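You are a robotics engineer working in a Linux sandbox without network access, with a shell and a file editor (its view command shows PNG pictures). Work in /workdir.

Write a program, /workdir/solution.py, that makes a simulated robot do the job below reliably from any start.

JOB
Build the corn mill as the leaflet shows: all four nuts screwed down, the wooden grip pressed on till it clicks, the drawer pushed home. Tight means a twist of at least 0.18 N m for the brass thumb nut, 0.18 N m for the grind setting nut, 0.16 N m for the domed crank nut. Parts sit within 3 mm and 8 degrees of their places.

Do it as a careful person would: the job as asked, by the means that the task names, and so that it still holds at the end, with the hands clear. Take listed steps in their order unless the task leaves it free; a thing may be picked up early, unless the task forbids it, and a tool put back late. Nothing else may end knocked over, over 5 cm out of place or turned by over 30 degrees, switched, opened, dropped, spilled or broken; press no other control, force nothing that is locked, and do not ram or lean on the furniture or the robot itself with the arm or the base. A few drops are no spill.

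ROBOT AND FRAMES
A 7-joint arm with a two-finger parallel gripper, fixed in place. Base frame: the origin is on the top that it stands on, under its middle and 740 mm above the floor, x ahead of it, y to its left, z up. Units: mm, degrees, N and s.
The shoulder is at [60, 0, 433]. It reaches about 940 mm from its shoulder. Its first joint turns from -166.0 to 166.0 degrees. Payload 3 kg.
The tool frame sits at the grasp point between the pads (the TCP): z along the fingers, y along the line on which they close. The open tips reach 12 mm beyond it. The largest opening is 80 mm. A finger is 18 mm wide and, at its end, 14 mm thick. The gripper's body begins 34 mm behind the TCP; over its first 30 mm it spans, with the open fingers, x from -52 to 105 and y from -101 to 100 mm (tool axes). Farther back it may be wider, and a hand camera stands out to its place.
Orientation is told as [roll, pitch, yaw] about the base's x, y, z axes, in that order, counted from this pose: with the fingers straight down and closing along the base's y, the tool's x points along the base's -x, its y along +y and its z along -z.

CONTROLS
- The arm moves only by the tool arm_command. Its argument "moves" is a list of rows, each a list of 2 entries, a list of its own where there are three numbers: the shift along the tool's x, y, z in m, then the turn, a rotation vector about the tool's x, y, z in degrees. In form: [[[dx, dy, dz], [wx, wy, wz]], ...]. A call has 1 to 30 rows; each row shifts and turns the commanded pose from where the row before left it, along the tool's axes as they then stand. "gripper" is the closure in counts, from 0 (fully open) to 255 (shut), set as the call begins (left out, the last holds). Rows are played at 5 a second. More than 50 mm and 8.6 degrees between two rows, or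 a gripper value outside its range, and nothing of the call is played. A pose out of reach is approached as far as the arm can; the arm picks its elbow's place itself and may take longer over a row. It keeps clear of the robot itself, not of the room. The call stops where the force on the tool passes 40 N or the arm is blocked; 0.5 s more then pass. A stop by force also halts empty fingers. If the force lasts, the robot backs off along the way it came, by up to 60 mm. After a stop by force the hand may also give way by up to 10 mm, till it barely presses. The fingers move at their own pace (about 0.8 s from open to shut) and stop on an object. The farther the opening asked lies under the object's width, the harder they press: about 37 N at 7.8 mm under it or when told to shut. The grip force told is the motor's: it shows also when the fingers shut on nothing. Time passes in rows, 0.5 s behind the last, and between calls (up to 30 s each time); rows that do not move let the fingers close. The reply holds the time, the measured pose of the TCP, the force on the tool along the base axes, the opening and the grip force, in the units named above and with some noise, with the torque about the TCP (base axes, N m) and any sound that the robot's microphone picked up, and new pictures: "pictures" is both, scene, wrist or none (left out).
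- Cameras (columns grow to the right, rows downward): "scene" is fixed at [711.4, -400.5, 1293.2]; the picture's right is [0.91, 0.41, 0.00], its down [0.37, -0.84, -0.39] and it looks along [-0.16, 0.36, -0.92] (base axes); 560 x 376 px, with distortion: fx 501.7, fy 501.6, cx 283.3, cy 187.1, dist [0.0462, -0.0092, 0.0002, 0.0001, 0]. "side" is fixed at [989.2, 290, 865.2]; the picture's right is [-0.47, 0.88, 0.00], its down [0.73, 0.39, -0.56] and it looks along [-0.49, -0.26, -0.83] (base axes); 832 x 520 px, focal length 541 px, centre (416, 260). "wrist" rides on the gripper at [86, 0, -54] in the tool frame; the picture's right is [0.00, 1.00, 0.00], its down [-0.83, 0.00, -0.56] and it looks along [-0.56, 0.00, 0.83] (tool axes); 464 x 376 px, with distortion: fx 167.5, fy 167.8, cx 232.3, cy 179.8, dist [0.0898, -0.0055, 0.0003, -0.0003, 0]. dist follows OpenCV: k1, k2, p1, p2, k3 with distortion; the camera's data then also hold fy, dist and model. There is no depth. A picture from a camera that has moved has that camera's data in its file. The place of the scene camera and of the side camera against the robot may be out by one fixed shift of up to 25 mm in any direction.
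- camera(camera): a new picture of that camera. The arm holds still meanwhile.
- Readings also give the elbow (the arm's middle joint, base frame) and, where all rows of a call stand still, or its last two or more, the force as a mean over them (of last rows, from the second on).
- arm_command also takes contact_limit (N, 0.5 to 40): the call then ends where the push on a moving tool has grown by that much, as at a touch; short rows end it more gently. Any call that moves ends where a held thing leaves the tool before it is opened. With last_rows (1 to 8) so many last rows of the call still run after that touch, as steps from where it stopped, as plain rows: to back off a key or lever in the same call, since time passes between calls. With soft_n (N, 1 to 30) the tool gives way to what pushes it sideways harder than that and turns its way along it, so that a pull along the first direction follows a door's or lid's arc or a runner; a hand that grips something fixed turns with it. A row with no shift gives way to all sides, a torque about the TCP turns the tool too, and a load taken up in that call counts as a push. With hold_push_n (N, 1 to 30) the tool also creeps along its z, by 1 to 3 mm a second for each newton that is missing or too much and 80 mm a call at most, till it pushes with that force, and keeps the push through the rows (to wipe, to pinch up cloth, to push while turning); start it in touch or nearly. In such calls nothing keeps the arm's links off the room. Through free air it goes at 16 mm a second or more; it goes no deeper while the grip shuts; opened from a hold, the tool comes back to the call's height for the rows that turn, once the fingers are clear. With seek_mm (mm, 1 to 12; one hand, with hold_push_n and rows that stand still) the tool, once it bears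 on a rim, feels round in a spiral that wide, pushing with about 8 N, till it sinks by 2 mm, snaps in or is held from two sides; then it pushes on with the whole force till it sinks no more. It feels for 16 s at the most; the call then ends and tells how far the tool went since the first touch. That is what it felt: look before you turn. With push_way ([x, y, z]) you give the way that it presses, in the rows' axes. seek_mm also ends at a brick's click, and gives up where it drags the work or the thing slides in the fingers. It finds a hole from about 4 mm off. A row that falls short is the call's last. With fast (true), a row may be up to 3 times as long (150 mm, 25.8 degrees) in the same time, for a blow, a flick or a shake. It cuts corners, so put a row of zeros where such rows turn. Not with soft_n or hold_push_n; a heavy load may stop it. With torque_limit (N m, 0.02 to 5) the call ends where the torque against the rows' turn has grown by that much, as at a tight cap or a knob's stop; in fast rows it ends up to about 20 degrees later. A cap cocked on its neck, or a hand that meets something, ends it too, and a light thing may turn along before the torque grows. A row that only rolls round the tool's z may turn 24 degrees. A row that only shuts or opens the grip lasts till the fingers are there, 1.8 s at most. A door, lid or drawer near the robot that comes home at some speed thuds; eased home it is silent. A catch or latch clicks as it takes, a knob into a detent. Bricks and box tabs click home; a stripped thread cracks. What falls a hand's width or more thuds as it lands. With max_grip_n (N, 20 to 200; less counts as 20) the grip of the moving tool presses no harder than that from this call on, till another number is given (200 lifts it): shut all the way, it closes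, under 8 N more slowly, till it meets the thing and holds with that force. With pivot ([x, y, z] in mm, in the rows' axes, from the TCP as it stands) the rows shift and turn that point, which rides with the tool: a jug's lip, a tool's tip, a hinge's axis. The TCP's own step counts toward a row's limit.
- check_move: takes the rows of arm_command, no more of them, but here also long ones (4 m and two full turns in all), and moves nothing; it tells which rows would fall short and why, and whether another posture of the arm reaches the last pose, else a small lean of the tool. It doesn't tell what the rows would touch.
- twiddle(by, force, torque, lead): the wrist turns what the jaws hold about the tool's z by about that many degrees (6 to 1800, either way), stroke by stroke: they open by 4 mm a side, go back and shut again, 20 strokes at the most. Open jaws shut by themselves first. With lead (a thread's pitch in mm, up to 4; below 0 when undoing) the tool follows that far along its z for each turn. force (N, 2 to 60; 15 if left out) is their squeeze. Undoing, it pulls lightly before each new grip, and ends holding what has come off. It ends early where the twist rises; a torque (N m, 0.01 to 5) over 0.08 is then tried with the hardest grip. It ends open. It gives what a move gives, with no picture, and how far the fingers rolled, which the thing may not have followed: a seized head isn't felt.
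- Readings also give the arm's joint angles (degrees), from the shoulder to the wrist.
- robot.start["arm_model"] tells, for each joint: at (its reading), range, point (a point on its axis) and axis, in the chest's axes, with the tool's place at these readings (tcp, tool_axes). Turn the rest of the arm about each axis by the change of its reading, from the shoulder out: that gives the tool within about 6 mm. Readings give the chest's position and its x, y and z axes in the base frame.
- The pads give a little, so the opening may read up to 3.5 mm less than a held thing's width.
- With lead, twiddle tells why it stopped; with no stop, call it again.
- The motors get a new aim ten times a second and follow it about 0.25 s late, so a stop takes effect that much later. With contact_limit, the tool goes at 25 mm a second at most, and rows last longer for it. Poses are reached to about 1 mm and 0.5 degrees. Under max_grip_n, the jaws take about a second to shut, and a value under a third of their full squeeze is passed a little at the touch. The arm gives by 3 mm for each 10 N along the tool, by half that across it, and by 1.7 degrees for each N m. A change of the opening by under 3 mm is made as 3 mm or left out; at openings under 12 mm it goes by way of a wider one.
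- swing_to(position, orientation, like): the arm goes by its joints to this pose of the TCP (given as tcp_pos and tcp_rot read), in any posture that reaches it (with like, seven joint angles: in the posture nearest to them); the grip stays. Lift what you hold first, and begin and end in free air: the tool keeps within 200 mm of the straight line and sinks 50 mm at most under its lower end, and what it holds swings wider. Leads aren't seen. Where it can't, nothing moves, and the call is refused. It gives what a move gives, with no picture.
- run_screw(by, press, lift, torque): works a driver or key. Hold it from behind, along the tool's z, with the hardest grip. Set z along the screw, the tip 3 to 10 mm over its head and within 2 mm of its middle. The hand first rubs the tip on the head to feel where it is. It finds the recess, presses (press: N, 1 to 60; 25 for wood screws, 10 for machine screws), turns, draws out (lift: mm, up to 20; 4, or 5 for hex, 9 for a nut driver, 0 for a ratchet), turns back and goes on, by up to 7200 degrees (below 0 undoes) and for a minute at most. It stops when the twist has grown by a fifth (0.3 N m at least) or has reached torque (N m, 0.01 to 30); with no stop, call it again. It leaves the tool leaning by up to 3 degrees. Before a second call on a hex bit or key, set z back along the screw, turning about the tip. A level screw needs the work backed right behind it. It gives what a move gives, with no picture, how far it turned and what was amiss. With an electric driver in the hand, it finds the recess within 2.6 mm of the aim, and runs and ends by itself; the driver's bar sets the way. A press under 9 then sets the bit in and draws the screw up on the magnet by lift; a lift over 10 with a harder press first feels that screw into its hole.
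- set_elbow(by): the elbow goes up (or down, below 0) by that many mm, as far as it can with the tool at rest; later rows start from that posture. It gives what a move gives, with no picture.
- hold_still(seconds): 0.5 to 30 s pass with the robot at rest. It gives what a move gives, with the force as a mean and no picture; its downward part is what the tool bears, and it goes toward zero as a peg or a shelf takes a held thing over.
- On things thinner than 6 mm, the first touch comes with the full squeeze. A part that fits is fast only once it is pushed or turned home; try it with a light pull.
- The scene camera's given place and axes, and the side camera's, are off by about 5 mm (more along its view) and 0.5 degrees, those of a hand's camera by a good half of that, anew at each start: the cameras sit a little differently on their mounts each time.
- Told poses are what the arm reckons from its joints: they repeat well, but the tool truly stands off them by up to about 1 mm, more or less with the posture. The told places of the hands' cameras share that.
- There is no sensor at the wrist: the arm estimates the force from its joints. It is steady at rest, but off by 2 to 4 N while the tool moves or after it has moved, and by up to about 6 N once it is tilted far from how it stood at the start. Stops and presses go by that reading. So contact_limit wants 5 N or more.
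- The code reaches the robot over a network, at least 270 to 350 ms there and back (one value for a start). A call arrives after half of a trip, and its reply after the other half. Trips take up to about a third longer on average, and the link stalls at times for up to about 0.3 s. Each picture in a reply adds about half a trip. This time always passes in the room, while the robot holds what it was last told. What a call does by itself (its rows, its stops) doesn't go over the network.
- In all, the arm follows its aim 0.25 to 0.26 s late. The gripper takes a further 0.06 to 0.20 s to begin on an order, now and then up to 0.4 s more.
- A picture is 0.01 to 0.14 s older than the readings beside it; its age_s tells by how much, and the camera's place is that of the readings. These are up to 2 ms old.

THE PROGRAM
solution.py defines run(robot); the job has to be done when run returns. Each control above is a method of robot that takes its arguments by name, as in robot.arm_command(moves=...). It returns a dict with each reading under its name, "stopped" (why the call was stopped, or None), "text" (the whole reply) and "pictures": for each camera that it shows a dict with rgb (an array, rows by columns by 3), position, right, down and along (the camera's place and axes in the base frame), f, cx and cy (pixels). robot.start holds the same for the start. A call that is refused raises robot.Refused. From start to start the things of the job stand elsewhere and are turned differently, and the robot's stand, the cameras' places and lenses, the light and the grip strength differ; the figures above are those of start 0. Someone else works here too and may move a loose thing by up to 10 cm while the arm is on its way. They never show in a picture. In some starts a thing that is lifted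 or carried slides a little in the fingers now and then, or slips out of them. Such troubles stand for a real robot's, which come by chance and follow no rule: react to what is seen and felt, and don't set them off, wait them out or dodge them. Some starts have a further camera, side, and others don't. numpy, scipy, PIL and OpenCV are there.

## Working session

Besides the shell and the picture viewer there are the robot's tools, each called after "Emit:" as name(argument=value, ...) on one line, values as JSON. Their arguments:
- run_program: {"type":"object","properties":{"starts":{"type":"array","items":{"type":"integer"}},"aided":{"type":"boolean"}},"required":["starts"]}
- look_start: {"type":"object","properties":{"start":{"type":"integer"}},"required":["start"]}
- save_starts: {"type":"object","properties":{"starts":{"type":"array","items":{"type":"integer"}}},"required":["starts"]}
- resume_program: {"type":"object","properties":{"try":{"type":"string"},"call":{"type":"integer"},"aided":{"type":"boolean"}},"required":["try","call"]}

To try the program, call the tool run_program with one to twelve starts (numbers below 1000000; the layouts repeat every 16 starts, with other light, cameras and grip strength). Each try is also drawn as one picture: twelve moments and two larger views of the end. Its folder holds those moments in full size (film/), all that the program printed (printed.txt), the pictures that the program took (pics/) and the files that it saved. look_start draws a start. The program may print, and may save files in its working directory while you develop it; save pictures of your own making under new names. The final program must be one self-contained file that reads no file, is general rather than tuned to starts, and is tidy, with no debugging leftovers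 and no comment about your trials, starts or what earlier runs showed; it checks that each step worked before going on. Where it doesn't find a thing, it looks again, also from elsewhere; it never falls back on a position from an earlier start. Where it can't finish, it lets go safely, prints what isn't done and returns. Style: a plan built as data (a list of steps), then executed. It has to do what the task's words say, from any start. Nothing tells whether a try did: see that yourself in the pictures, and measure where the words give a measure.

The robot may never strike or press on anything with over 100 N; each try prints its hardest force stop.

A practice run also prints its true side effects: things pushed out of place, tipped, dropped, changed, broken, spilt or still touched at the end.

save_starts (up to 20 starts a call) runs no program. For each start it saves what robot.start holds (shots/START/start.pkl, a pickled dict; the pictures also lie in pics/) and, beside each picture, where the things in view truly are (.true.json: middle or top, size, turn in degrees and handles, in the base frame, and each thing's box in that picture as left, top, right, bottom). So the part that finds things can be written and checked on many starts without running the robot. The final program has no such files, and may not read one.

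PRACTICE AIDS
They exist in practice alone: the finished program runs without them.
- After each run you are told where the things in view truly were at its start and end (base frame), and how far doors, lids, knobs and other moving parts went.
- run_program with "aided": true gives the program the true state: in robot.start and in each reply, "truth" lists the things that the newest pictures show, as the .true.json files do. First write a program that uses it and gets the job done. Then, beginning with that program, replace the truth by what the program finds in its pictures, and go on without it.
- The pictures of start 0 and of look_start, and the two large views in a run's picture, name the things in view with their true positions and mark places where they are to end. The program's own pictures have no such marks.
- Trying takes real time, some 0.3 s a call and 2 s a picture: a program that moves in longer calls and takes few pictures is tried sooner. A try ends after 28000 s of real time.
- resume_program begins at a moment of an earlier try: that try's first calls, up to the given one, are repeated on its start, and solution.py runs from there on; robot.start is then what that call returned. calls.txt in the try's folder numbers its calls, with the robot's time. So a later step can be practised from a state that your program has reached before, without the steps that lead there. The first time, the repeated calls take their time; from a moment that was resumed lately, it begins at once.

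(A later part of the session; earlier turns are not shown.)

Emit:
run_program(starts=[604,605,606,607,608,609,610,611,612,613,614,615])

```text
start 604: the program ran to its end; ended at 1371 s after 568 calls; force stops 0; side effects: none; picture: runs/036_start604/film.png
truly, at the start (base frame, mm): corn mill body middle [262.0, -520.0, 96.0], turned 147.0 degrees; meal drawer middle [552.0, -688.0, 31.0], turned 131.0 degrees; burr spring middle [205.0, -327.0, 16.0], turned 132.0 degrees; ring burr middle [488.0, -578.0, 20.0], turned 131.0 degrees; cone burr middle [119.0, -403.0, 35.0], turned 132.0 degrees; mill hopper middle [417.0, -733.0, 35.0], turned 131.0 degrees; mill crank middle [205.0, -229.0, 32.0], turned 132.0 degrees; brass thumb nut middle [158.0, -274.0, 16.0], turned 132.0 degrees; brass thumb nut middle [112.0, -222.0, 16.0], turned 132.0 degrees; grind setting nut middle [80.0, -344.0, 16.0], turned 132.0 degrees; domed crank nut middle [435.0, -624.0, 19.0], turned 131.0 degrees; wooden crank grip middle [33.0, -292.0, 27.0], turned 132.0 degrees
truly, at the end (base frame, mm): corn mill body middle [265.0, -519.0, 96.0], turned 148.0 degrees; meal drawer middle [273.0, -505.0, 35.0], turned 148.0 degrees; burr spring middle [262.0, -524.0, 88.0], turned 124.0 degrees; ring burr middle [262.0, -524.0, 92.0], turned 148.0 degrees; cone burr middle [262.0, -524.0, 123.0], turned 129.0 degrees; mill hopper middle [263.0, -523.0, 125.0], turned 148.0 degrees; mill crank middle [235.0, -567.0, 182.0], turned -122.0 degrees; brass thumb nut middle [192.0, -479.0, 117.0], turned 117.0 degrees; brass thumb nut middle [332.0, -567.0, 117.0], turned 175.0 degrees; grind setting nut middle [262.0, -523.0, 157.0], turned 110.0 degrees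; domed crank nut middle [262.0, -523.0, 189.0], turned 66.0 degrees; wooden crank grip middle [207.0, -612.0, 197.0], turned 159.0 degrees; corn mill leaflet middle [112.0, -713.0, 133.0], turned 127.0 degrees
put the spring on the spindle: the spring is no longer where it was

start 605: the program ran to its end; ended at 1710 s after 654 calls; force stops 0; side effects: none; picture: runs/036_start605/film.png
truly, at the start (base frame, mm): corn mill body middle [576.0, -117.0, 96.0], turned -164.0 degrees; meal drawer middle [878.0, 22.0, 31.0], turned -176.0 degrees; burr spring middle [389.0, -35.0, 16.0], turned -176.0 degrees; ring burr middle [752.0, 35.0, 20.0], turned -176.0 degrees; cone burr middle [397.0, -150.0, 35.0], turned -176.0 degrees; mill hopper middle [833.0, -114.0, 35.0], turned -176.0 degrees; mill crank middle [310.0, 24.0, 32.0], turned -176.0 degrees; brass thumb nut middle [319.0, -41.0, 16.0], turned -176.0 degrees; brass thumb nut middle [249.0, -46.0, 16.0], turned -176.0 degrees; grind setting nut middle [327.0, -145.0, 16.0], turned -176.0 degrees; domed crank nut middle [757.0, -34.0, 19.0], turned -176.0 degrees; wooden crank grip middle [257.0, -151.0, 27.0], turned -176.0 degrees; green hose middle [116.0, -356.0, 12.0]; corn mill leaflet middle [656.0, -335.0, 133.0], turned -177.0 degrees
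truly, at the end (base frame, mm): corn mill body middle [575.0, -116.0, 96.0], turned -164.0 degrees; meal drawer middle [571.0, -100.0, 35.0], turned -164.0 degrees; burr spring middle [577.0, -121.0, 88.0], turned -157.0 degrees; ring burr middle [577.0, -121.0, 92.0], turned -164.0 degrees; cone burr middle [577.0, -121.0, 123.0], turned -170.0 degrees; mill hopper middle [578.0, -121.0, 125.0], turned -164.0 degrees; mill crank middle [591.0, -170.0, 182.0], turned -75.0 degrees; brass thumb nut middle [497.0, -143.0, 117.0], turned -175.0 degrees; brass thumb nut middle [657.0, -98.0, 117.0], turned 74.0 degrees; grind setting nut middle [577.0, -121.0, 157.0], turned -172.0 degrees; domed crank nut middle [577.0, -121.0, 189.0], turned 161.0 degrees; wooden crank grip middle [605.0, -221.0, 197.0], turned -158.0 degrees; corn mill leaflet middle [656.0, -335.0, 133.0], turned -177.0 degrees
put the cone burr on the spindle: the cone burr is no longer where it was
set the domed nut on the spindle: the domed nut slipped out

start 606: the program ran to its end; ended at 1246 s after 501 calls; force stops 0; side effects: none; picture: runs/036_start606/film.png
truly, at the start (base frame, mm): corn mill body middle [555.0, -104.0, 96.0], turned 180.0 degrees; meal drawer middle [883.0, 20.0, 31.0], turned -180.0 degrees; burr spring middle [374.0, -27.0, 16.0], turned -175.0 degrees; ring burr middle [758.0, 43.0, 20.0], turned -180.0 degrees; cone burr middle [384.0, -142.0, 35.0], turned -175.0 degrees; mill hopper middle [828.0, -112.0, 35.0], turned -180.0 degrees; mill crank middle [296.0, 32.0, 32.0], turned -175.0 degrees; brass thumb nut middle [305.0, -33.0, 16.0], turned -175.0 degrees; brass thumb nut middle [235.0, -38.0, 16.0], turned -175.0 degrees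; grind setting nut middle [313.0, -137.0, 16.0], turned -175.0 degrees; domed crank nut middle [758.0, -27.0, 19.0], turned -180.0 degrees; wooden crank grip middle [243.0, -143.0, 27.0], turned -175.0 degrees; corn mill leaflet middle [559.0, -334.0, 133.0], turned -176.0 degrees; mill crank board middle [307.0, -67.0, 9.0], turned -175.0 degrees; green hose plug middle [110.0, -210.0, 16.0], turned -71.0 degrees; green hose middle [104.0, -349.0, 12.0]
truly, at the end (base frame, mm): corn mill body middle [556.0, -102.0, 96.0], turned -179.0 degrees; meal drawer middle [557.0, -85.0, 35.0], turned -179.0 degrees; burr spring middle [556.0, -107.0, 88.0], turned -173.0 degrees; ring burr middle [556.0, -107.0, 92.0], turned 121.0 degrees; cone burr middle [556.0, -107.0, 123.0], turned 174.0 degrees; mill hopper middle [557.0, -107.0, 125.0], turned -179.0 degrees; mill crank middle [557.0, -158.0, 182.0], turned -89.0 degrees; brass thumb nut middle [473.0, -108.0, 117.0], turned 173.0 degrees; brass thumb nut middle [639.0, -105.0, 117.0], turned 52.0 degrees; grind setting nut middle [556.0, -107.0, 157.0], turned -164.0 degrees; domed crank nut middle [556.0, -107.0, 189.0], turned 110.0 degrees; wooden crank grip middle [558.0, -211.0, 197.0], turned -142.0 degrees; corn mill leaflet middle [559.0, -334.0, 133.0], turned -176.0 degrees

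start 607: the program ran to its end; ended at 1275 s after 539 calls; force stops 0; side effects: none; picture: runs/036_start607/film.png
truly, at the start (base frame, mm): corn mill body middle [574.0, -208.0, 96.0], turned -175.0 degrees; meal drawer middle [896.0, -93.0, 31.0], turned 177.0 degrees; burr spring middle [395.0, -69.0, 16.0], turned 176.0 degrees; ring burr middle [772.0, -63.0, 20.0], turned 177.0 degrees; cone burr middle [387.0, -184.0, 35.0], turned 176.0 degrees; mill hopper middle [834.0, -221.0, 35.0], turned 177.0 degrees; mill crank middle [326.0, 0.0, 32.0], turned 176.0 degrees; brass thumb nut middle [325.0, -65.0, 16.0], turned 176.0 degrees; brass thumb nut middle [255.0, -60.0, 16.0], turned 176.0 degrees; grind setting nut middle [318.0, -170.0, 16.0], turned 176.0 degrees; domed crank nut middle [768.0, -133.0, 19.0], turned 177.0 degrees; wooden crank grip middle [248.0, -165.0, 27.0], turned 176.0 degrees; mill crank board middle [323.0, -100.0, 9.0], turned 176.0 degrees
truly, at the end (base frame, mm): corn mill body middle [573.0, -208.0, 96.0], turned -175.0 degrees; meal drawer middle [573.0, -191.0, 35.0], turned -175.0 degrees; burr spring middle [574.0, -213.0, 88.0], turned -164.0 degrees; ring burr middle [573.0, -213.0, 92.0], turned 125.0 degrees; cone burr middle [574.0, -212.0, 123.0], turned -177.0 degrees; mill hopper middle [574.0, -212.0, 125.0], turned -175.0 degrees; mill crank middle [578.0, -264.0, 182.0], turned -86.0 degrees; brass thumb nut middle [491.0, -220.0, 117.0], turned 168.0 degrees; brass thumb nut middle [656.0, -206.0, 117.0], turned -165.0 degrees; grind setting nut middle [574.0, -213.0, 157.0], turned -166.0 degrees; domed crank nut middle [574.0, -213.0, 189.0], turned 109.0 degrees;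 wooden crank grip middle [582.0, -317.0, 197.0], turned -149.0 degrees; corn mill leaflet middle [547.0, -421.0, 133.0], turned 179.0 degrees
slide the drawer in: the drawer is no longer where it was

start 608: the program ran to its end; ended at 1261 s after 523 calls; force stops 0; side effects: none; picture: runs/036_start608/film.png
truly, at the start (base frame, mm): corn mill body middle [528.0, -86.0, 96.0], turned -165.0 degrees; meal drawer middle [835.0, 38.0, 31.0], turned -177.0 degrees; burr spring middle [332.0, -8.0, 16.0], turned -176.0 degrees; ring burr middle [709.0, 55.0, 20.0], turned -177.0 degrees; cone burr middle [341.0, -122.0, 35.0], turned -176.0 degrees; mill hopper middle [787.0, -96.0, 35.0], turned -177.0 degrees; mill crank middle [254.0, 51.0, 32.0], turned -176.0 degrees; brass thumb nut middle [262.0, -13.0, 16.0], turned -176.0 degrees; brass thumb nut middle [193.0, -19.0, 16.0], turned -176.0 degrees; grind setting nut middle [271.0, -118.0, 16.0], turned -176.0 degrees; domed crank nut middle [713.0, -15.0, 19.0], turned -177.0 degrees; wooden crank grip middle [201.0, -123.0, 27.0], turned -176.0 degrees; corn mill leaflet middle [580.0, -315.0, 133.0], turned 180.0 degrees; mill crank board middle [265.0, -48.0, 9.0], turned -176.0 degrees; green hose plug middle [68.0, -190.0, 16.0], turned -72.0 degrees
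truly, at the end (base frame, mm): corn mill body middle [528.0, -86.0, 96.0], turned -165.0 degrees; meal drawer middle [525.0, -70.0, 35.0], turned -165.0 degrees; burr spring middle [530.0, -91.0, 88.0], turned -159.0 degrees; ring burr middle [529.0, -91.0, 92.0], turned 135.0 degrees; cone burr middle [530.0, -90.0, 123.0], turned -161.0 degrees; mill hopper middle [530.0, -90.0, 125.0], turned -166.0 degrees; mill crank middle [542.0, -140.0, 182.0], turned -76.0 degrees; brass thumb nut middle [449.0, -111.0, 117.0], turned -177.0 degrees; brass thumb nut middle [609.0, -70.0, 117.0], turned 117.0 degrees; grind setting nut middle [529.0, -91.0, 157.0], turned -150.0 degrees; domed crank nut middle [529.0, -91.0, 189.0], turned 130.0 degrees; wooden crank grip middle [555.0, -192.0, 197.0], turned 79.0 degrees; corn mill leaflet middle [580.0, -315.0, 133.0], turned 180.0 degrees

start 609: the program ran to its end; ended at 1320 s after 523 calls; force stops 0; side effects: none; picture: runs/036_start609/film.png
truly, at the start (base frame, mm): corn mill body middle [603.0, -89.0, 96.0], turned -169.0 degrees; meal drawer middle [919.0, 18.0, 31.0], turned -180.0 degrees; burr spring middle [415.0, 3.0, 16.0], turned -179.0 degrees; ring burr middle [794.0, 40.0, 20.0], turned -180.0 degrees; cone burr middle [418.0, -111.0, 35.0], turned -179.0 degrees; mill hopper middle [864.0, -114.0, 35.0], turned -180.0 degrees; mill crank middle [340.0, 67.0, 32.0], turned -179.0 degrees; brass thumb nut middle [345.0, 2.0, 16.0], turned -179.0 degrees; brass thumb nut middle [275.0, 0.0, 16.0], turned -179.0 degrees; grind setting nut middle [348.0, -103.0, 16.0], turned -179.0 degrees; domed crank nut middle [794.0, -30.0, 19.0], turned -180.0 degrees; wooden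 crank grip middle [278.0, -105.0, 27.0], turned -179.0 degrees; mill crank board middle [346.0, -33.0, 9.0], turned -179.0 degrees
truly, at the end (base frame, mm): corn mill body middle [603.0, -87.0, 96.0], turned -168.0 degrees; meal drawer middle [600.0, -71.0, 35.0], turned -168.0 degrees; burr spring middle [605.0, -92.0, 88.0], turned -159.0 degrees; ring burr middle [604.0, -92.0, 92.0], turned -168.0 degrees; cone burr middle [604.0, -92.0, 123.0], turned -175.0 degrees; mill hopper middle [605.0, -91.0, 125.0], turned -169.0 degrees; mill crank middle [615.0, -142.0, 182.0], turned -79.0 degrees; brass thumb nut middle [523.0, -109.0, 117.0], turned 177.0 degrees; brass thumb nut middle [686.0, -75.0, 117.0], turned -133.0 degrees; grind setting nut middle [604.0, -92.0, 157.0], turned 172.0 degrees; domed crank nut middle [604.0, -92.0, 189.0], turned 119.0 degrees; wooden crank grip middle [626.0, -194.0, 197.0], turned -137.0 degrees; corn mill leaflet middle [567.0, -315.0, 133.0], turned -178.0 degrees
set the second thumb nut on its stud: the thumb nut is no longer where it was

start 610: the program ran to its end; ended at 1735 s after 722 calls; force stops 1, the hardest at 70 N; side effects: none; picture: runs/036_start610/film.png
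truly, at the start (base frame, mm): corn mill body middle [223.0, -488.0, 96.0], turned 138.0 degrees; meal drawer middle [539.0, -621.0, 31.0], turned 141.0 degrees; burr spring middle [191.0, -274.0, 16.0], turned 133.0 degrees; ring burr middle [456.0, -525.0, 20.0], turned 141.0 degrees; cone burr middle [107.0, -352.0, 35.0], turned 133.0 degrees; mill hopper middle [413.0, -689.0, 35.0], turned 141.0 degrees; mill crank middle [188.0, -175.0, 32.0], turned 133.0 degrees; brass thumb nut middle [143.0, -222.0, 16.0], turned 133.0 degrees; brass thumb nut middle [95.0, -171.0, 16.0], turned 133.0 degrees; grind setting nut middle [66.0, -294.0, 16.0], turned 133.0 degrees; domed crank nut middle [412.0, -579.0, 19.0], turned 141.0 degrees; wooden crank grip middle [19.0, -243.0, 27.0], turned 133.0 degrees; mill crank board middle [117.0, -246.0, 9.0], turned 133.0 degrees
truly, at the end (base frame, mm): corn mill body middle [224.0, -484.0, 96.0], turned 140.0 degrees; meal drawer middle [234.0, -472.0, 35.0], turned 140.0 degrees; burr spring middle [221.0, -488.0, 88.0], turned 117.0 degrees; ring burr middle [220.0, -488.0, 92.0], turned 140.0 degrees; cone burr middle [220.0, -487.0, 123.0], turned 123.0 degrees; mill hopper middle [220.0, -488.0, 125.0], turned 140.0 degrees; mill crank middle [187.0, -527.0, 182.0], turned -131.0 degrees; brass thumb nut middle [157.0, -434.0, 117.0], turned 111.0 degrees; brass thumb nut middle [283.0, -542.0, 117.0], turned -133.0 degrees; grind setting nut middle [220.0, -488.0, 157.0], turned 100.0 degrees; domed crank nut middle [220.0, -488.0, 189.0], turned 61.0 degrees; wooden crank grip middle [153.0, -567.0, 197.0], turned 156.0 degrees; corn mill leaflet middle [88.0, -655.0, 133.0], turned 133.0 degrees
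put the hopper on its studs: the hopper does not go over its studs
put the hopper on its studs: the hopper does not go over its studs

start 611: the program ran to its end; ended at 1901 s after 737 calls; force stops 0; side effects: none; picture: runs/036_start611/film.png
truly, at the start (base frame, mm): corn mill body middle [211.0, -475.0, 96.0], turned 132.0 degrees; meal drawer middle [547.0, -658.0, 31.0], turned 119.0 degrees; burr spring middle [196.0, -267.0, 16.0], turned 134.0 degrees; ring burr middle [507.0, -537.0, 20.0], turned 119.0 degrees; cone burr middle [113.0, -347.0, 35.0], turned 134.0 degrees; mill hopper middle [405.0, -674.0, 35.0], turned 119.0 degrees; mill crank middle [193.0, -169.0, 32.0], turned 134.0 degrees; brass thumb nut middle [148.0, -217.0, 16.0], turned 134.0 degrees; brass thumb nut middle [100.0, -166.0, 16.0], turned 134.0 degrees; grind setting nut middle [72.0, -289.0, 16.0], turned 134.0 degrees; domed crank nut middle [446.0, -571.0, 19.0], turned 119.0 degrees; wooden crank grip middle [23.0, -238.0, 27.0], turned 134.0 degrees
truly, at the end (base frame, mm): corn mill body middle [211.0, -475.0, 96.0], turned 132.0 degrees; meal drawer middle [223.0, -464.0, 35.0], turned 132.0 degrees; burr spring middle [207.0, -478.0, 88.0], turned 155.0 degrees; ring burr middle [207.0, -478.0, 92.0], turned 72.0 degrees; cone burr middle [206.0, -478.0, 123.0], turned 146.0 degrees; mill hopper middle [208.0, -478.0, 125.0], turned 132.0 degrees; mill crank middle [169.0, -513.0, 182.0], turned -138.0 degrees; brass thumb nut middle [151.0, -417.0, 117.0], turned 85.0 degrees; brass thumb nut middle [263.0, -540.0, 117.0], turned -146.0 degrees; grind setting nut middle [207.0, -478.0, 157.0], turned 160.0 degrees; domed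 crank nut middle [207.0, -478.0, 189.0], turned 62.0 degrees; wooden crank grip middle [130.0, -549.0, 197.0], turned 176.0 degrees; corn mill leaflet middle [103.0, -660.0, 133.0], turned 135.0 degrees
put the spring on the spindle: the spring is no longer where it was
put the spring on the spindle: the spring is no longer where it was

start 612: the program ran to its end; ended at 1308 s after 532 calls; force stops 0; side effects: none; picture: runs/036_start612/film.png
truly, at the start (base frame, mm): corn mill body middle [575.0, -123.0, 96.0], turned -175.0 degrees; meal drawer middle [895.0, -41.0, 31.0], turned 177.0 degrees; burr spring middle [389.0, -36.0, 16.0], turned 178.0 degrees; ring burr middle [772.0, -10.0, 20.0], turned 177.0 degrees; cone burr middle [386.0, -150.0, 35.0], turned 178.0 degrees; mill hopper middle [833.0, -169.0, 35.0], turned 177.0 degrees; mill crank middle [318.0, 32.0, 32.0], turned 178.0 degrees; brass thumb nut middle [319.0, -33.0, 16.0], turned 178.0 degrees; brass thumb nut middle [249.0, -31.0, 16.0], turned 178.0 degrees; grind setting nut middle [316.0, -138.0, 16.0], turned 178.0 degrees; domed crank nut middle [768.0, -80.0, 19.0], turned 177.0 degrees; wooden crank grip middle [246.0, -136.0, 27.0], turned 178.0 degrees; mill crank board middle [318.0, -68.0, 9.0], turned 178.0 degrees
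truly, at the end (base frame, mm): corn mill body middle [576.0, -121.0, 96.0], turned -174.0 degrees; meal drawer middle [575.0, -105.0, 35.0], turned -174.0 degrees; burr spring middle [577.0, -127.0, 88.0], turned -165.0 degrees; ring burr middle [577.0, -126.0, 92.0], turned -174.0 degrees; cone burr middle [577.0, -127.0, 123.0], turned 180.0 degrees; mill hopper middle [577.0, -125.0, 125.0], turned -174.0 degrees; mill crank middle [582.0, -177.0, 182.0], turned -85.0 degrees; brass thumb nut middle [494.0, -135.0, 117.0], turned 168.0 degrees; brass thumb nut middle [659.0, -117.0, 117.0], turned 48.0 degrees; grind setting nut middle [577.0, -126.0, 157.0], turned -160.0 degrees; domed crank nut middle [577.0, -126.0, 189.0], turned 113.0 degrees; wooden crank grip middle [587.0, -230.0, 197.0], turned -146.0 degrees; corn mill leaflet middle [615.0, -380.0, 133.0], turned -179.0 degrees
slide the drawer in: the drawer is no longer where it was

start 613: the program ran to its end; ended at 1432 s after 586 calls; force stops 0; side effects: none; picture: runs/036_start613/film.png
truly, at the start (base frame, mm): corn mill body middle [574.0, -125.0, 96.0], turned -177.0 degrees; meal drawer middle [907.0, 13.0, 31.0], turned -177.0 degrees; burr spring middle [412.0, -17.0, 16.0], turned 180.0 degrees; ring burr middle [781.0, 30.0, 20.0], turned -177.0 degrees; cone burr middle [412.0, -132.0, 35.0], turned 180.0 degrees; mill hopper middle [859.0, -121.0, 35.0], turned -177.0 degrees; mill crank middle [339.0, 49.0, 32.0], turned 180.0 degrees; brass thumb nut middle [342.0, -16.0, 16.0], turned 180.0 degrees; brass thumb nut middle [272.0, -16.0, 16.0], turned 180.0 degrees; grind setting nut middle [342.0, -121.0, 16.0], turned 180.0 degrees; domed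 crank nut middle [785.0, -40.0, 19.0], turned -177.0 degrees; wooden crank grip middle [272.0, -121.0, 27.0], turned 180.0 degrees
truly, at the end (base frame, mm): corn mill body middle [573.0, -125.0, 96.0], turned -177.0 degrees; meal drawer middle [573.0, -109.0, 35.0], turned -177.0 degrees; burr spring middle [574.0, -130.0, 88.0], turned -148.0 degrees; ring burr middle [573.0, -130.0, 92.0], turned 123.0 degrees; cone burr middle [574.0, -130.0, 123.0], turned -179.0 degrees; mill hopper middle [574.0, -130.0, 125.0], turned -178.0 degrees; mill crank middle [575.0, -181.0, 182.0], turned -88.0 degrees; brass thumb nut middle [490.0, -134.0, 117.0], turned 166.0 degrees; brass thumb nut middle [656.0, -126.0, 117.0], turned -167.0 degrees; grind setting nut middle [573.0, -130.0, 157.0], turned 160.0 degrees; domed crank nut middle [573.0, -130.0, 189.0], turned 146.0 degrees; wooden crank grip middle [577.0, -235.0, 197.0], turned 92.0 degrees; corn mill leaflet middle [549.0, -349.0, 133.0], turned 180.0 degrees
put the hopper on its studs: the hopper slipped out
set the grip on the crank's pin: the wooden grip is no longer where it was

start 614: the program ran to its end; ended at 1379 s after 533 calls; force stops 0; side effects: none; picture: runs/036_start614/film.png
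truly, at the start (base frame, mm): corn mill body middle [583.0, -113.0, 96.0], turned -174.0 degrees; meal drawer middle [896.0, 13.0, 31.0], turned -180.0 degrees; burr spring middle [397.0, -17.0, 16.0], turned -180.0 degrees; ring burr middle [771.0, 36.0, 20.0], turned -180.0 degrees; cone burr middle [397.0, -132.0, 35.0], turned -180.0 degrees; mill hopper middle [842.0, -119.0, 35.0], turned -180.0 degrees; mill crank middle [323.0, 48.0, 32.0], turned -180.0 degrees; brass thumb nut middle [327.0, -17.0, 16.0], turned -180.0 degrees; brass thumb nut middle [257.0, -18.0, 16.0], turned -180.0 degrees; grind setting nut middle [327.0, -122.0, 16.0], turned -180.0 degrees; domed crank nut middle [772.0, -34.0, 19.0], turned -180.0 degrees; wooden crank grip middle [257.0, -123.0, 27.0], turned -180.0 degrees; corn mill leaflet middle [544.0, -363.0, 133.0], turned -176.0 degrees; green hose middle [103.0, -318.0, 12.0]; green hose plug middle [120.0, -180.0, 16.0], turned -76.0 degrees; green hose plug middle [82.0, -180.0, 16.0], turned -100.0 degrees
truly, at the end (base frame, mm): corn mill body middle [583.0, -112.0, 96.0], turned -175.0 degrees; meal drawer middle [582.0, -96.0, 35.0], turned -175.0 degrees; burr spring middle [584.0, -118.0, 88.0], turned -170.0 degrees; ring burr middle [583.0, -118.0, 92.0], turned 126.0 degrees; cone burr middle [583.0, -117.0, 123.0], turned 179.0 degrees; mill hopper middle [584.0, -117.0, 125.0], turned -175.0 degrees; mill crank middle [588.0, -168.0, 182.0], turned -85.0 degrees; brass thumb nut middle [501.0, -125.0, 117.0], turned 169.0 degrees; brass thumb nut middle [666.0, -109.0, 117.0], turned 23.0 degrees; grind setting nut middle [584.0, -117.0, 157.0], turned 163.0 degrees; domed crank nut middle [584.0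, -117.0, 189.0], turned 110.0 degrees; wooden crank grip middle [593.0, -221.0, 197.0], turned -142.0 degrees; corn mill leaflet middle [544.0, -363.0, 133.0], turned -176.0 degrees
put the cone burr on the spindle: the cone burr is no longer where it was

start 615: the program ran to its end; ended at 1409 s after 552 calls; force stops 0; side effects: none; picture: runs/036_start615/film.png
truly, at the start (base frame, mm): corn mill body middle [589.0, -146.0, 96.0], turned -178.0 degrees; meal drawer middle [918.0, -19.0, 31.0], turned 176.0 degrees; burr spring middle [412.0, -26.0, 16.0], turned 179.0 degrees; ring burr middle [795.0, 13.0, 20.0], turned 176.0 degrees; cone burr middle [410.0, -141.0, 35.0], turned 179.0 degrees; mill hopper middle [854.0, -146.0, 35.0], turned 176.0 degrees; mill crank middle [340.0, 41.0, 32.0], turned 179.0 degrees; brass thumb nut middle [342.0, -24.0, 16.0], turned 179.0 degrees; brass thumb nut middle [272.0, -22.0, 16.0], turned 179.0 degrees; grind setting nut middle [340.0, -129.0, 16.0], turned 179.0 degrees; domed crank nut middle [790.0, -57.0, 19.0], turned 176.0 degrees; wooden crank grip middle [270.0, -127.0, 27.0], turned 179.0 degrees; mill crank board middle [342.0, -59.0, 9.0], turned 179.0 degrees; corn mill leaflet middle [631.0, -376.0, 133.0], turned -178.0 degrees
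truly, at the end (base frame, mm): corn mill body middle [589.0, -146.0, 96.0], turned -178.0 degrees; meal drawer middle [589.0, -130.0, 35.0], turned -178.0 degrees; burr spring middle [590.0, -151.0, 88.0], turned -170.0 degrees; ring burr middle [589.0, -151.0, 92.0], turned 122.0 degrees; cone burr middle [588.0, -152.0, 123.0], turned 177.0 degrees; mill hopper middle [589.0, -151.0, 125.0], turned -178.0 degrees; mill crank middle [591.0, -202.0, 182.0], turned -88.0 degrees; brass thumb nut middle [506.0, -154.0, 117.0], turned 147.0 degrees; brass thumb nut middle [672.0, -148.0, 117.0], turned -169.0 degrees; grind setting nut middle [589.0, -151.0, 157.0], turned 160.0 degrees; domed crank nut middle [589.0, -151.0, 189.0], turned 107.0 degrees; wooden crank grip middle [593.0, -256.0, 197.0], turned -149.0 degrees; corn mill leaflet middle [631.0, -376.0, 133.0], turned -178.0 degrees
set the first thumb nut on its stud: the thumb nut is no longer where it was
```

```bash
cd /workdir; ls runs/036_start610 | head; ls runs/036_start610/pics | wc -l; cat runs/036_start610/printed.txt; sed -n 1,5p runs/036_start610/calls.txt; grep -n -i "force\|stop" runs/036_start610/calls.txt | head; cat dev/cams.py; cat dev/rp.py
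```

```text
calls.txt
film
film.png
pics
printed.txt
solution.py
228
put the hopper on its studs: the hopper does not go over its studs
put the hopper on its studs: the hopper does not go over its studs
1 6.1 s arm_command
2 6.4 s camera
3 9.8 s arm_command
4 10.1 s camera
5 13.9 s arm_command
import json,glob,os,sys
r,a,b=sys.argv[1],float(sys.argv[2]),float(sys.argv[3])
fs=sorted(glob.glob(f'/workdir/runs/{r}/pics/*_wrist.json'),key=lambda f:int(os.path.basename(f).split('_')[0]))
calls=[l.split() for l in open(f'/workdir/runs/{r}/calls.txt')]
cams=[c for c in calls if c[3]=='camera']
fs=dict(zip([c[0] for c in cams],fs[-len(cams):]))
t=0
for c in calls:
    if a<float(c[1])<b:
        if c[0] in fs:
            d=json.load(open(fs[c[0]])); print(f"\n[{c[0]} {c[1]}s pic {os.path.basename(fs[c[0]])[:3]}",[round(x) for x in d['position']],end='] ')
        else: print(f"{c[0]}:{c[3][:3]} {float(c[1])-t:.1f}",end=' ')
    t=float(c[1])
import os; os.environ['OMP_NUM_THREADS']=os.environ['OPENBLAS_NUM_THREADS']='1'
exec(open('/workdir/dev/off.py').read()); cv2.setNumThreads(1)
def calls_of(run): return [l.split() for l in open(f'/workdir/runs/{run}/calls.txt')]
def pics_of(run):
    fs=sorted(glob.glob(f'/workdir/runs/{run}/pics/*_wrist.json'),key=lambda f:int(os.path.basename(f).split('_')[0]))
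    cams=[int(c[0]) for c in calls_of(run) if c[3]=='camera']
    return dict(zip(cams,fs[1:]))
CAMT=None
def load(f,opening=80,mount=np.eye(4)):
    d=json.load(open(f)); d['rgb']=cv2.imread(f[:-5]+'.png')[:,:,::-1].copy(); v=View(d,None,opening)
    C=np.eye(4); C[:3,:3]=Rotation.from_matrix(np.array([[0,1,0],[-.829,0,-.559],[-.559,0,.829]]).T).as_matrix(); C[:3,3]=[86,0,-54]
    v.tool=v.told@inverse(C); return v.correct(mount)
def truth_of(run):
    T={}
    for t in true_things(int(run.split('start')[1])%16):
        for k,(n,off) in TRUE.items():
            if t['name']==n: T.setdefault(k,[]).append(pose(*t['centre'][:2],t['foot_top_z'][0],t['yaw'])@pose(*off))
    return T
class FB(Bench):
    def __init__(s,run,first=4):
        super().__init__(None); s.run=run; s.P=pics_of(run); s.q=[n for n in s.P if n>=first]
    def look_from(s,tool): return load(s.P[s.q.pop(0)],80,s.mount)
    def view(s,n,opening=80): return load(s.P[n],opening,s.mount)
    def find_mill(s): return truth_of(s.run)['body'][0]
    def take_stock(s,views): s.V=views; return super().take_stock(views)
```

View /workdir/runs/036_start610/film.png

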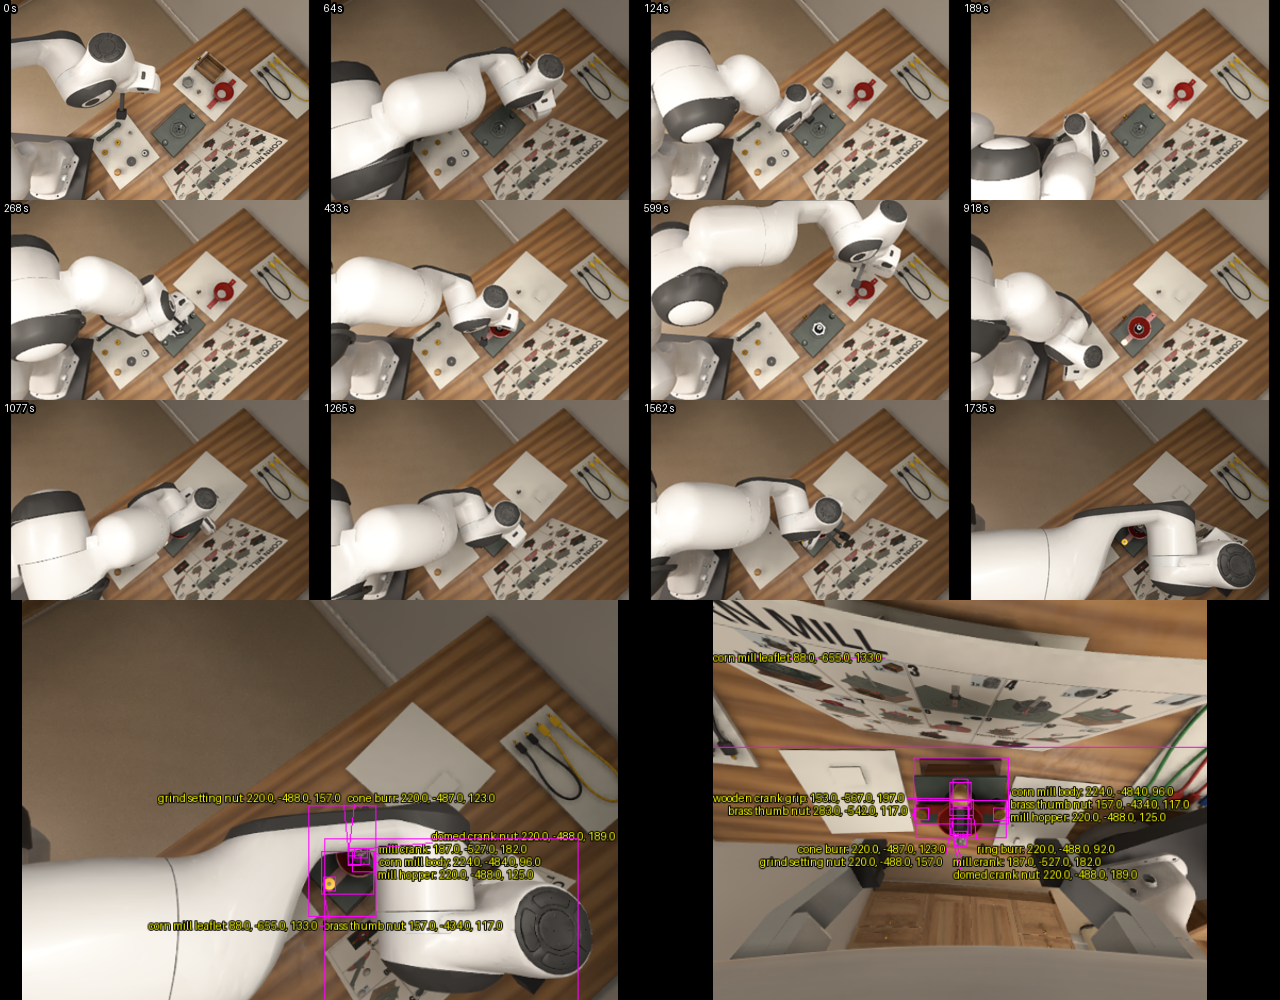

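```bash
cd /workdir && python3 dev/cams.py 036_start610 340 830 | cut -c1-200
```

```text
119:arm 2.9 120:arm 1.4 121:arm 1.6 122:arm 1.8 123:arm 4.1 
[124 350.8s pic 154 [153, -434, 313]] 125:arm 1.7 126:arm 3.0 127:arm 12.0 128:arm 1.0 129:arm 1.2 130:arm 1.6 131:arm 1.4 
[132 373.0s pic 163 [100, -386, 298]] 133:che 1.4 134:che 0.4 135:arm 4.2 
[136 379.3s pic 167 [335, -630, 179]] 137:arm 1.9 
[138 381.5s pic 169 [331, -630, 142]] 139:arm 3.1 140:arm 1.2 141:arm 1.8 142:arm 1.8 143:arm 4.9 
[144 394.6s pic 176 [141, -428, 303]] 145:arm 3.2 146:arm 6.8 147:arm 2.4 
[148 407.3s pic 180 [149, -430, 231]] 149:arm 2.9 150:arm 2.0 151:arm 1.2 
[152 413.8s pic 185 [153, -426, 230]] 153:arm 2.4 154:arm 1.9 155:arm 1.2 
[156 419.6s pic 189 [151, -430, 230]] 157:arm 2.4 158:arm 1.9 159:arm 1.2 
[160 425.4s pic 193 [152, -432, 232]] 161:arm 2.1 162:arm 1.8 163:arm 1.2 
[164 430.8s pic 197 [154, -430, 234]] 165:arm 2.4 166:arm 2.0 167:arm 1.2 
[168 436.7s pic 202 [155, -429, 235]] 169:arm 2.4 170:arm 1.9 171:arm 1.2 
[172 442.5s pic 206 [157, -431, 236]] 173:arm 2.5 174:arm 1.8 175:arm 1.2 
[176 448.3s pic 210 [156, -431, 236]] 177:arm 2.3 178:arm 1.8 179:arm 1.2 180:arm 1.4 181:arm 5.3 182:arm 1.4 183:arm 2.8 184:arm 1.4 185:arm 1.7 186:arm 2.2 187:arm 3.8 
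[188 473.9s pic 223 [72, -427, 299]] 189:arm 6.1 
[190 480.3s pic 225 [400, -738, 215]] 191:arm 4.1 
[192 484.7s pic 227 [305, -632, 215]] 193:arm 4.2 
[194 489.2s pic 230 [438, -578, 215]] 195:che 9.3 196:che 0.4 197:arm 6.2 
[198 505.4s pic 234 [343, -628, 179]] 199:arm 2.3 
[200 508.0s pic 236 [343, -628, 142]] 201:arm 3.9 202:arm 1.2 203:arm 1.6 204:arm 1.8 205:arm 5.1 
[206 521.9s pic 243 [142, -426, 301]] 207:arm 3.4 208:arm 6.8 209:arm 2.4 
[210 534.8s pic 247 [151, -427, 230]] 211:arm 2.7 212:arm 1.9 213:arm 1.2 
[214 540.9s pic 252 [150, -427, 229]] 215:arm 2.3 216:arm 1.8 217:arm 1.3 
[218 546.6s pic 256 [152, -427, 231]] 219:arm 2.1 220:arm 1.7 221:arm 1.2 
[222 552.0s pic 260 [154, -428, 233]] 223:arm 2.6 224:arm 1.8 225:arm 1.2 
[226 558.0s pic 264 [157, -426, 234]] 227:arm 2.3 228:arm 1.8 229:arm 1.2 
[230 563.6s pic 268 [157, -425, 237]] 231:arm 2.3 232:arm 2.1 233:arm 1.2 
[234 569.5s pic 273 [159, -427, 237]] 235:arm 2.0 236:arm 1.9 237:arm 1.3 
[238 575.0s pic 277 [158, -427, 237]] 239:arm 2.4 240:arm 2.0 
[241 579.7s pic 280 [161, -427, 228]] 242:arm 2.9 243:arm 1.4 244:arm 5.3 245:arm 1.4 246:arm 3.6 247:arm 1.2 248:arm 1.6 249:arm 2.2 250:arm 3.8 
[251 603.4s pic 291 [80, -409, 298]] 252:arm 5.3 
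[253 609.0s pic 293 [443, -574, 215]] 254:arm 4.2 
[255 613.5s pic 295 [311, -630, 216]] 256:arm 4.2 
[257 618.0s pic 297 [406, -734, 215]] 258:che 8.5 259:che 0.4 260:arm 6.4 
[261 633.6s pic 302 [348, -630, 173]] 262:arm 2.4 
[263 636.3s pic 304 [347, -632, 136]] 264:arm 3.9 265:arm 1.2 266:arm 1.6 267:arm 1.8 268:arm 5.1 
[269 650.2s pic 310 [141, -425, 303]] 270:arm 3.3 271:arm 6.8 272:arm 3.0 
[273 663.6s pic 314 [148, -426, 226]] 274:arm 2.5 275:arm 1.9 276:arm 1.2 
[277 669.5s pic 319 [147, -427, 226]] 278:arm 2.5 279:arm 1.8 280:arm 1.2 
[281 675.3s pic 323 [149, -427, 228]] 282:arm 2.6 283:arm 1.9 284:arm 1.2 
[285 681.3s pic 327 [150, -428, 228]] 286:arm 2.4 287:arm 1.8 288:arm 1.2 
[289 687.0s pic 331 [150, -427, 228]] 290:arm 2.4 291:arm 2.0 
[292 691.7s pic 334 [148, -427, 217]] 293:arm 2.1 294:arm 1.7 295:arm 1.7 
[296 697.5s pic 338 [63, -443, 298]] 297:arm 6.3 
[298 704.1s pic 341 [212, -575, 303]] 299:arm 4.2 
[300 708.6s pic 343 [135, -455, 304]] 301:arm 4.2 
[302 713.1s pic 345 [274, -425, 305]] 303:che 6.4 304:che 0.3 305:arm 5.8 
[306 725.9s pic 349 [97, -192, 165]] 307:arm 1.7 
[308 727.9s pic 351 [86, -189, 129]] 309:arm 3.1 310:arm 1.4 311:arm 1.6 312:arm 1.8 313:arm 4.1 
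[314 740.2s pic 357 [100, -387, 231]] 315:arm 1.7 316:arm 2.8 317:arm 5.7 318:arm 1.0 319:arm 1.2 320:arm 1.6 321:arm 1.8 322:arm 2.6 
[323 758.9s pic 367 [38, -327, 298]] 324:arm 3.9 325:arm 6.7 326:arm 2.4 327:arm 1.2 328:arm 2.0 329:arm 2.4 330:arm 2.2 331:arm 2.4 332:arm 2.4 333:arm 2.6 334:arm 2.4 335:arm 2.4 336:arm 2.8 337:arm
```

```bash
cd /workdir && python3 - <<'E'
import cv2,numpy as np,glob
fs=[glob.glob(f'runs/036_start610/pics/{n}_wrist.png')[0] for n in (163,176,180,210,280,334)]
ims=[cv2.resize(cv2.imread(f)[20:300,60:404],None,fx=1.5,fy=1.5,interpolation=cv2.INTER_CUBIC) for f in fs]
cv2.imwrite('/tmp/m610.png',np.vstack([np.hstack(ims[:3]),np.hstack(ims[3:])]))
E
```

```text
(no output)
```

View /tmp/m610.png

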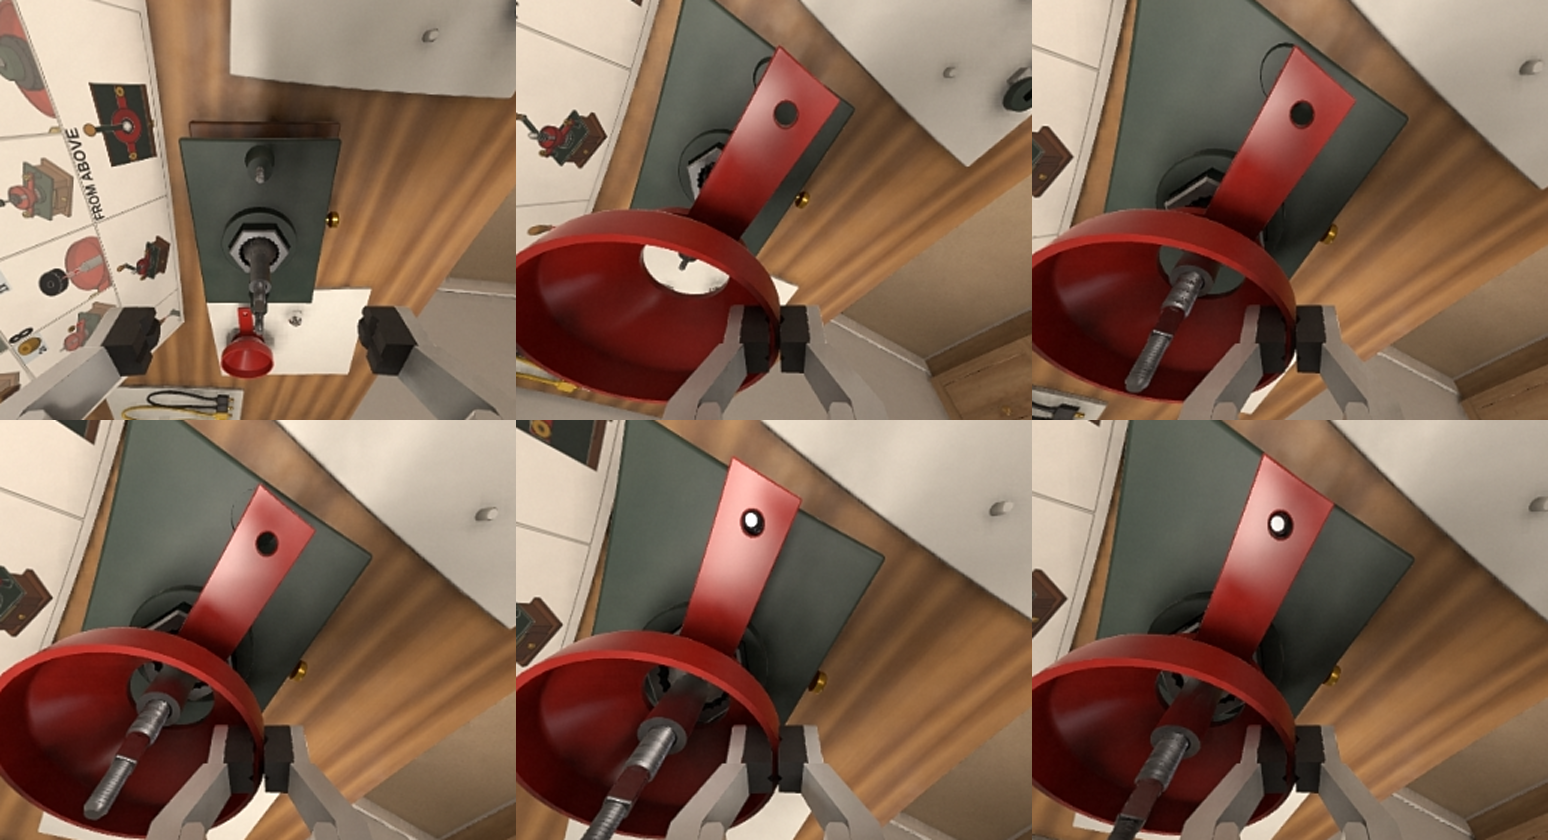

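```bash
cd /workdir && python3 dev/mk.py steps='[0,1,2,3,4,5,6]'
```

```text
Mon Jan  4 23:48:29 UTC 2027
2287 lines
```

Emit:
run_program(starts=[610,611], aided=true)

```text
start 610: the program ran to its end; ended at 336 s after 147 calls; force stops 0; side effects: none; picture: runs/037_start610/film.png
truly, at the start (base frame, mm): corn mill body middle [223.0, -488.0, 96.0], turned 138.0 degrees; meal drawer middle [539.0, -621.0, 31.0], turned 141.0 degrees; burr spring middle [191.0, -274.0, 16.0], turned 133.0 degrees; ring burr middle [456.0, -525.0, 20.0], turned 141.0 degrees; cone burr middle [107.0, -352.0, 35.0], turned 133.0 degrees; mill hopper middle [413.0, -689.0, 35.0], turned 141.0 degrees; mill crank middle [188.0, -175.0, 32.0], turned 133.0 degrees; brass thumb nut middle [143.0, -222.0, 16.0], turned 133.0 degrees; brass thumb nut middle [95.0, -171.0, 16.0], turned 133.0 degrees; grind setting nut middle [66.0, -294.0, 16.0], turned 133.0 degrees; domed crank nut middle [412.0, -579.0, 19.0], turned 141.0 degrees; wooden crank grip middle [19.0, -243.0, 27.0], turned 133.0 degrees; mill crank board middle [117.0, -246.0, 9.0], turned 133.0 degrees
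truly, at the end (base frame, mm): corn mill body middle [223.0, -488.0, 96.0], turned 138.0 degrees; meal drawer middle [233.0, -475.0, 35.0], turned 138.0 degrees; burr spring middle [220.0, -491.0, 88.0], turned 115.0 degrees; ring burr middle [220.0, -492.0, 92.0], turned 138.0 degrees; cone burr middle [219.0, -491.0, 123.0], turned 122.0 degrees; mill hopper middle [220.0, -491.0, 125.0], turned 138.0 degrees; mill crank middle [188.0, -175.0, 32.0], turned 133.0 degrees; brass thumb nut middle [143.0, -222.0, 16.0], turned 133.0 degrees; brass thumb nut middle [95.0, -171.0, 16.0], turned 133.0 degrees; grind setting nut middle [66.0, -294.0, 16.0], turned 133.0 degrees; domed crank nut middle [412.0, -579.0, 19.0], turned 141.0 degrees; wooden crank grip middle [19.0, -243.0, 27.0], turned 133.0 degrees; corn mill leaflet middle [88.0, -655.0, 133.0], turned 133.0 degrees; mill crank board middle [117.0, -246.0, 9.0], turned 133.0 degrees

start 611: the program ran to its end; ended at 365 s after 148 calls; force stops 1, the hardest at 43 N; side effects: none; picture: runs/037_start611/film.png
truly, at the start (base frame, mm): corn mill body middle [211.0, -475.0, 96.0], turned 132.0 degrees; meal drawer middle [547.0, -658.0, 31.0], turned 119.0 degrees; burr spring middle [196.0, -267.0, 16.0], turned 134.0 degrees; ring burr middle [507.0, -537.0, 20.0], turned 119.0 degrees; cone burr middle [113.0, -347.0, 35.0], turned 134.0 degrees; mill hopper middle [405.0, -674.0, 35.0], turned 119.0 degrees; mill crank middle [193.0, -169.0, 32.0], turned 134.0 degrees; brass thumb nut middle [148.0, -217.0, 16.0], turned 134.0 degrees; brass thumb nut middle [100.0, -166.0, 16.0], turned 134.0 degrees; grind setting nut middle [72.0, -289.0, 16.0], turned 134.0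 degrees; domed crank nut middle [446.0, -571.0, 19.0], turned 119.0 degrees; wooden crank grip middle [23.0, -238.0, 27.0], turned 134.0 degrees
truly, at the end (base frame, mm): corn mill body middle [211.0, -475.0, 96.0], turned 132.0 degrees; meal drawer middle [223.0, -465.0, 35.0], turned 132.0 degrees; burr spring middle [207.0, -478.0, 88.0], turned 140.0 degrees; ring burr middle [208.0, -478.0, 92.0], turned 72.0 degrees; cone burr middle [208.0, -478.0, 123.0], turned 149.0 degrees; mill hopper middle [207.0, -478.0, 125.0], turned 133.0 degrees; mill crank middle [193.0, -169.0, 32.0], turned 134.0 degrees; brass thumb nut middle [148.0, -217.0, 16.0], turned 134.0 degrees; brass thumb nut middle [100.0, -166.0, 16.0], turned 134.0 degrees; grind setting nut middle [72.0, -289.0, 16.0], turned 134.0 degrees; domed crank nut middle [446.0, -571.0, 19.0], turned 119.0 degrees; wooden crank grip middle [23.0, -238.0, 27.0], turned 134.0 degrees; corn mill leaflet middle [103.0, -660.0, 133.0], turned 135.0 degrees; mill crank board middle [122.0, -241.0, 9.0], turned 134.0 degrees
```

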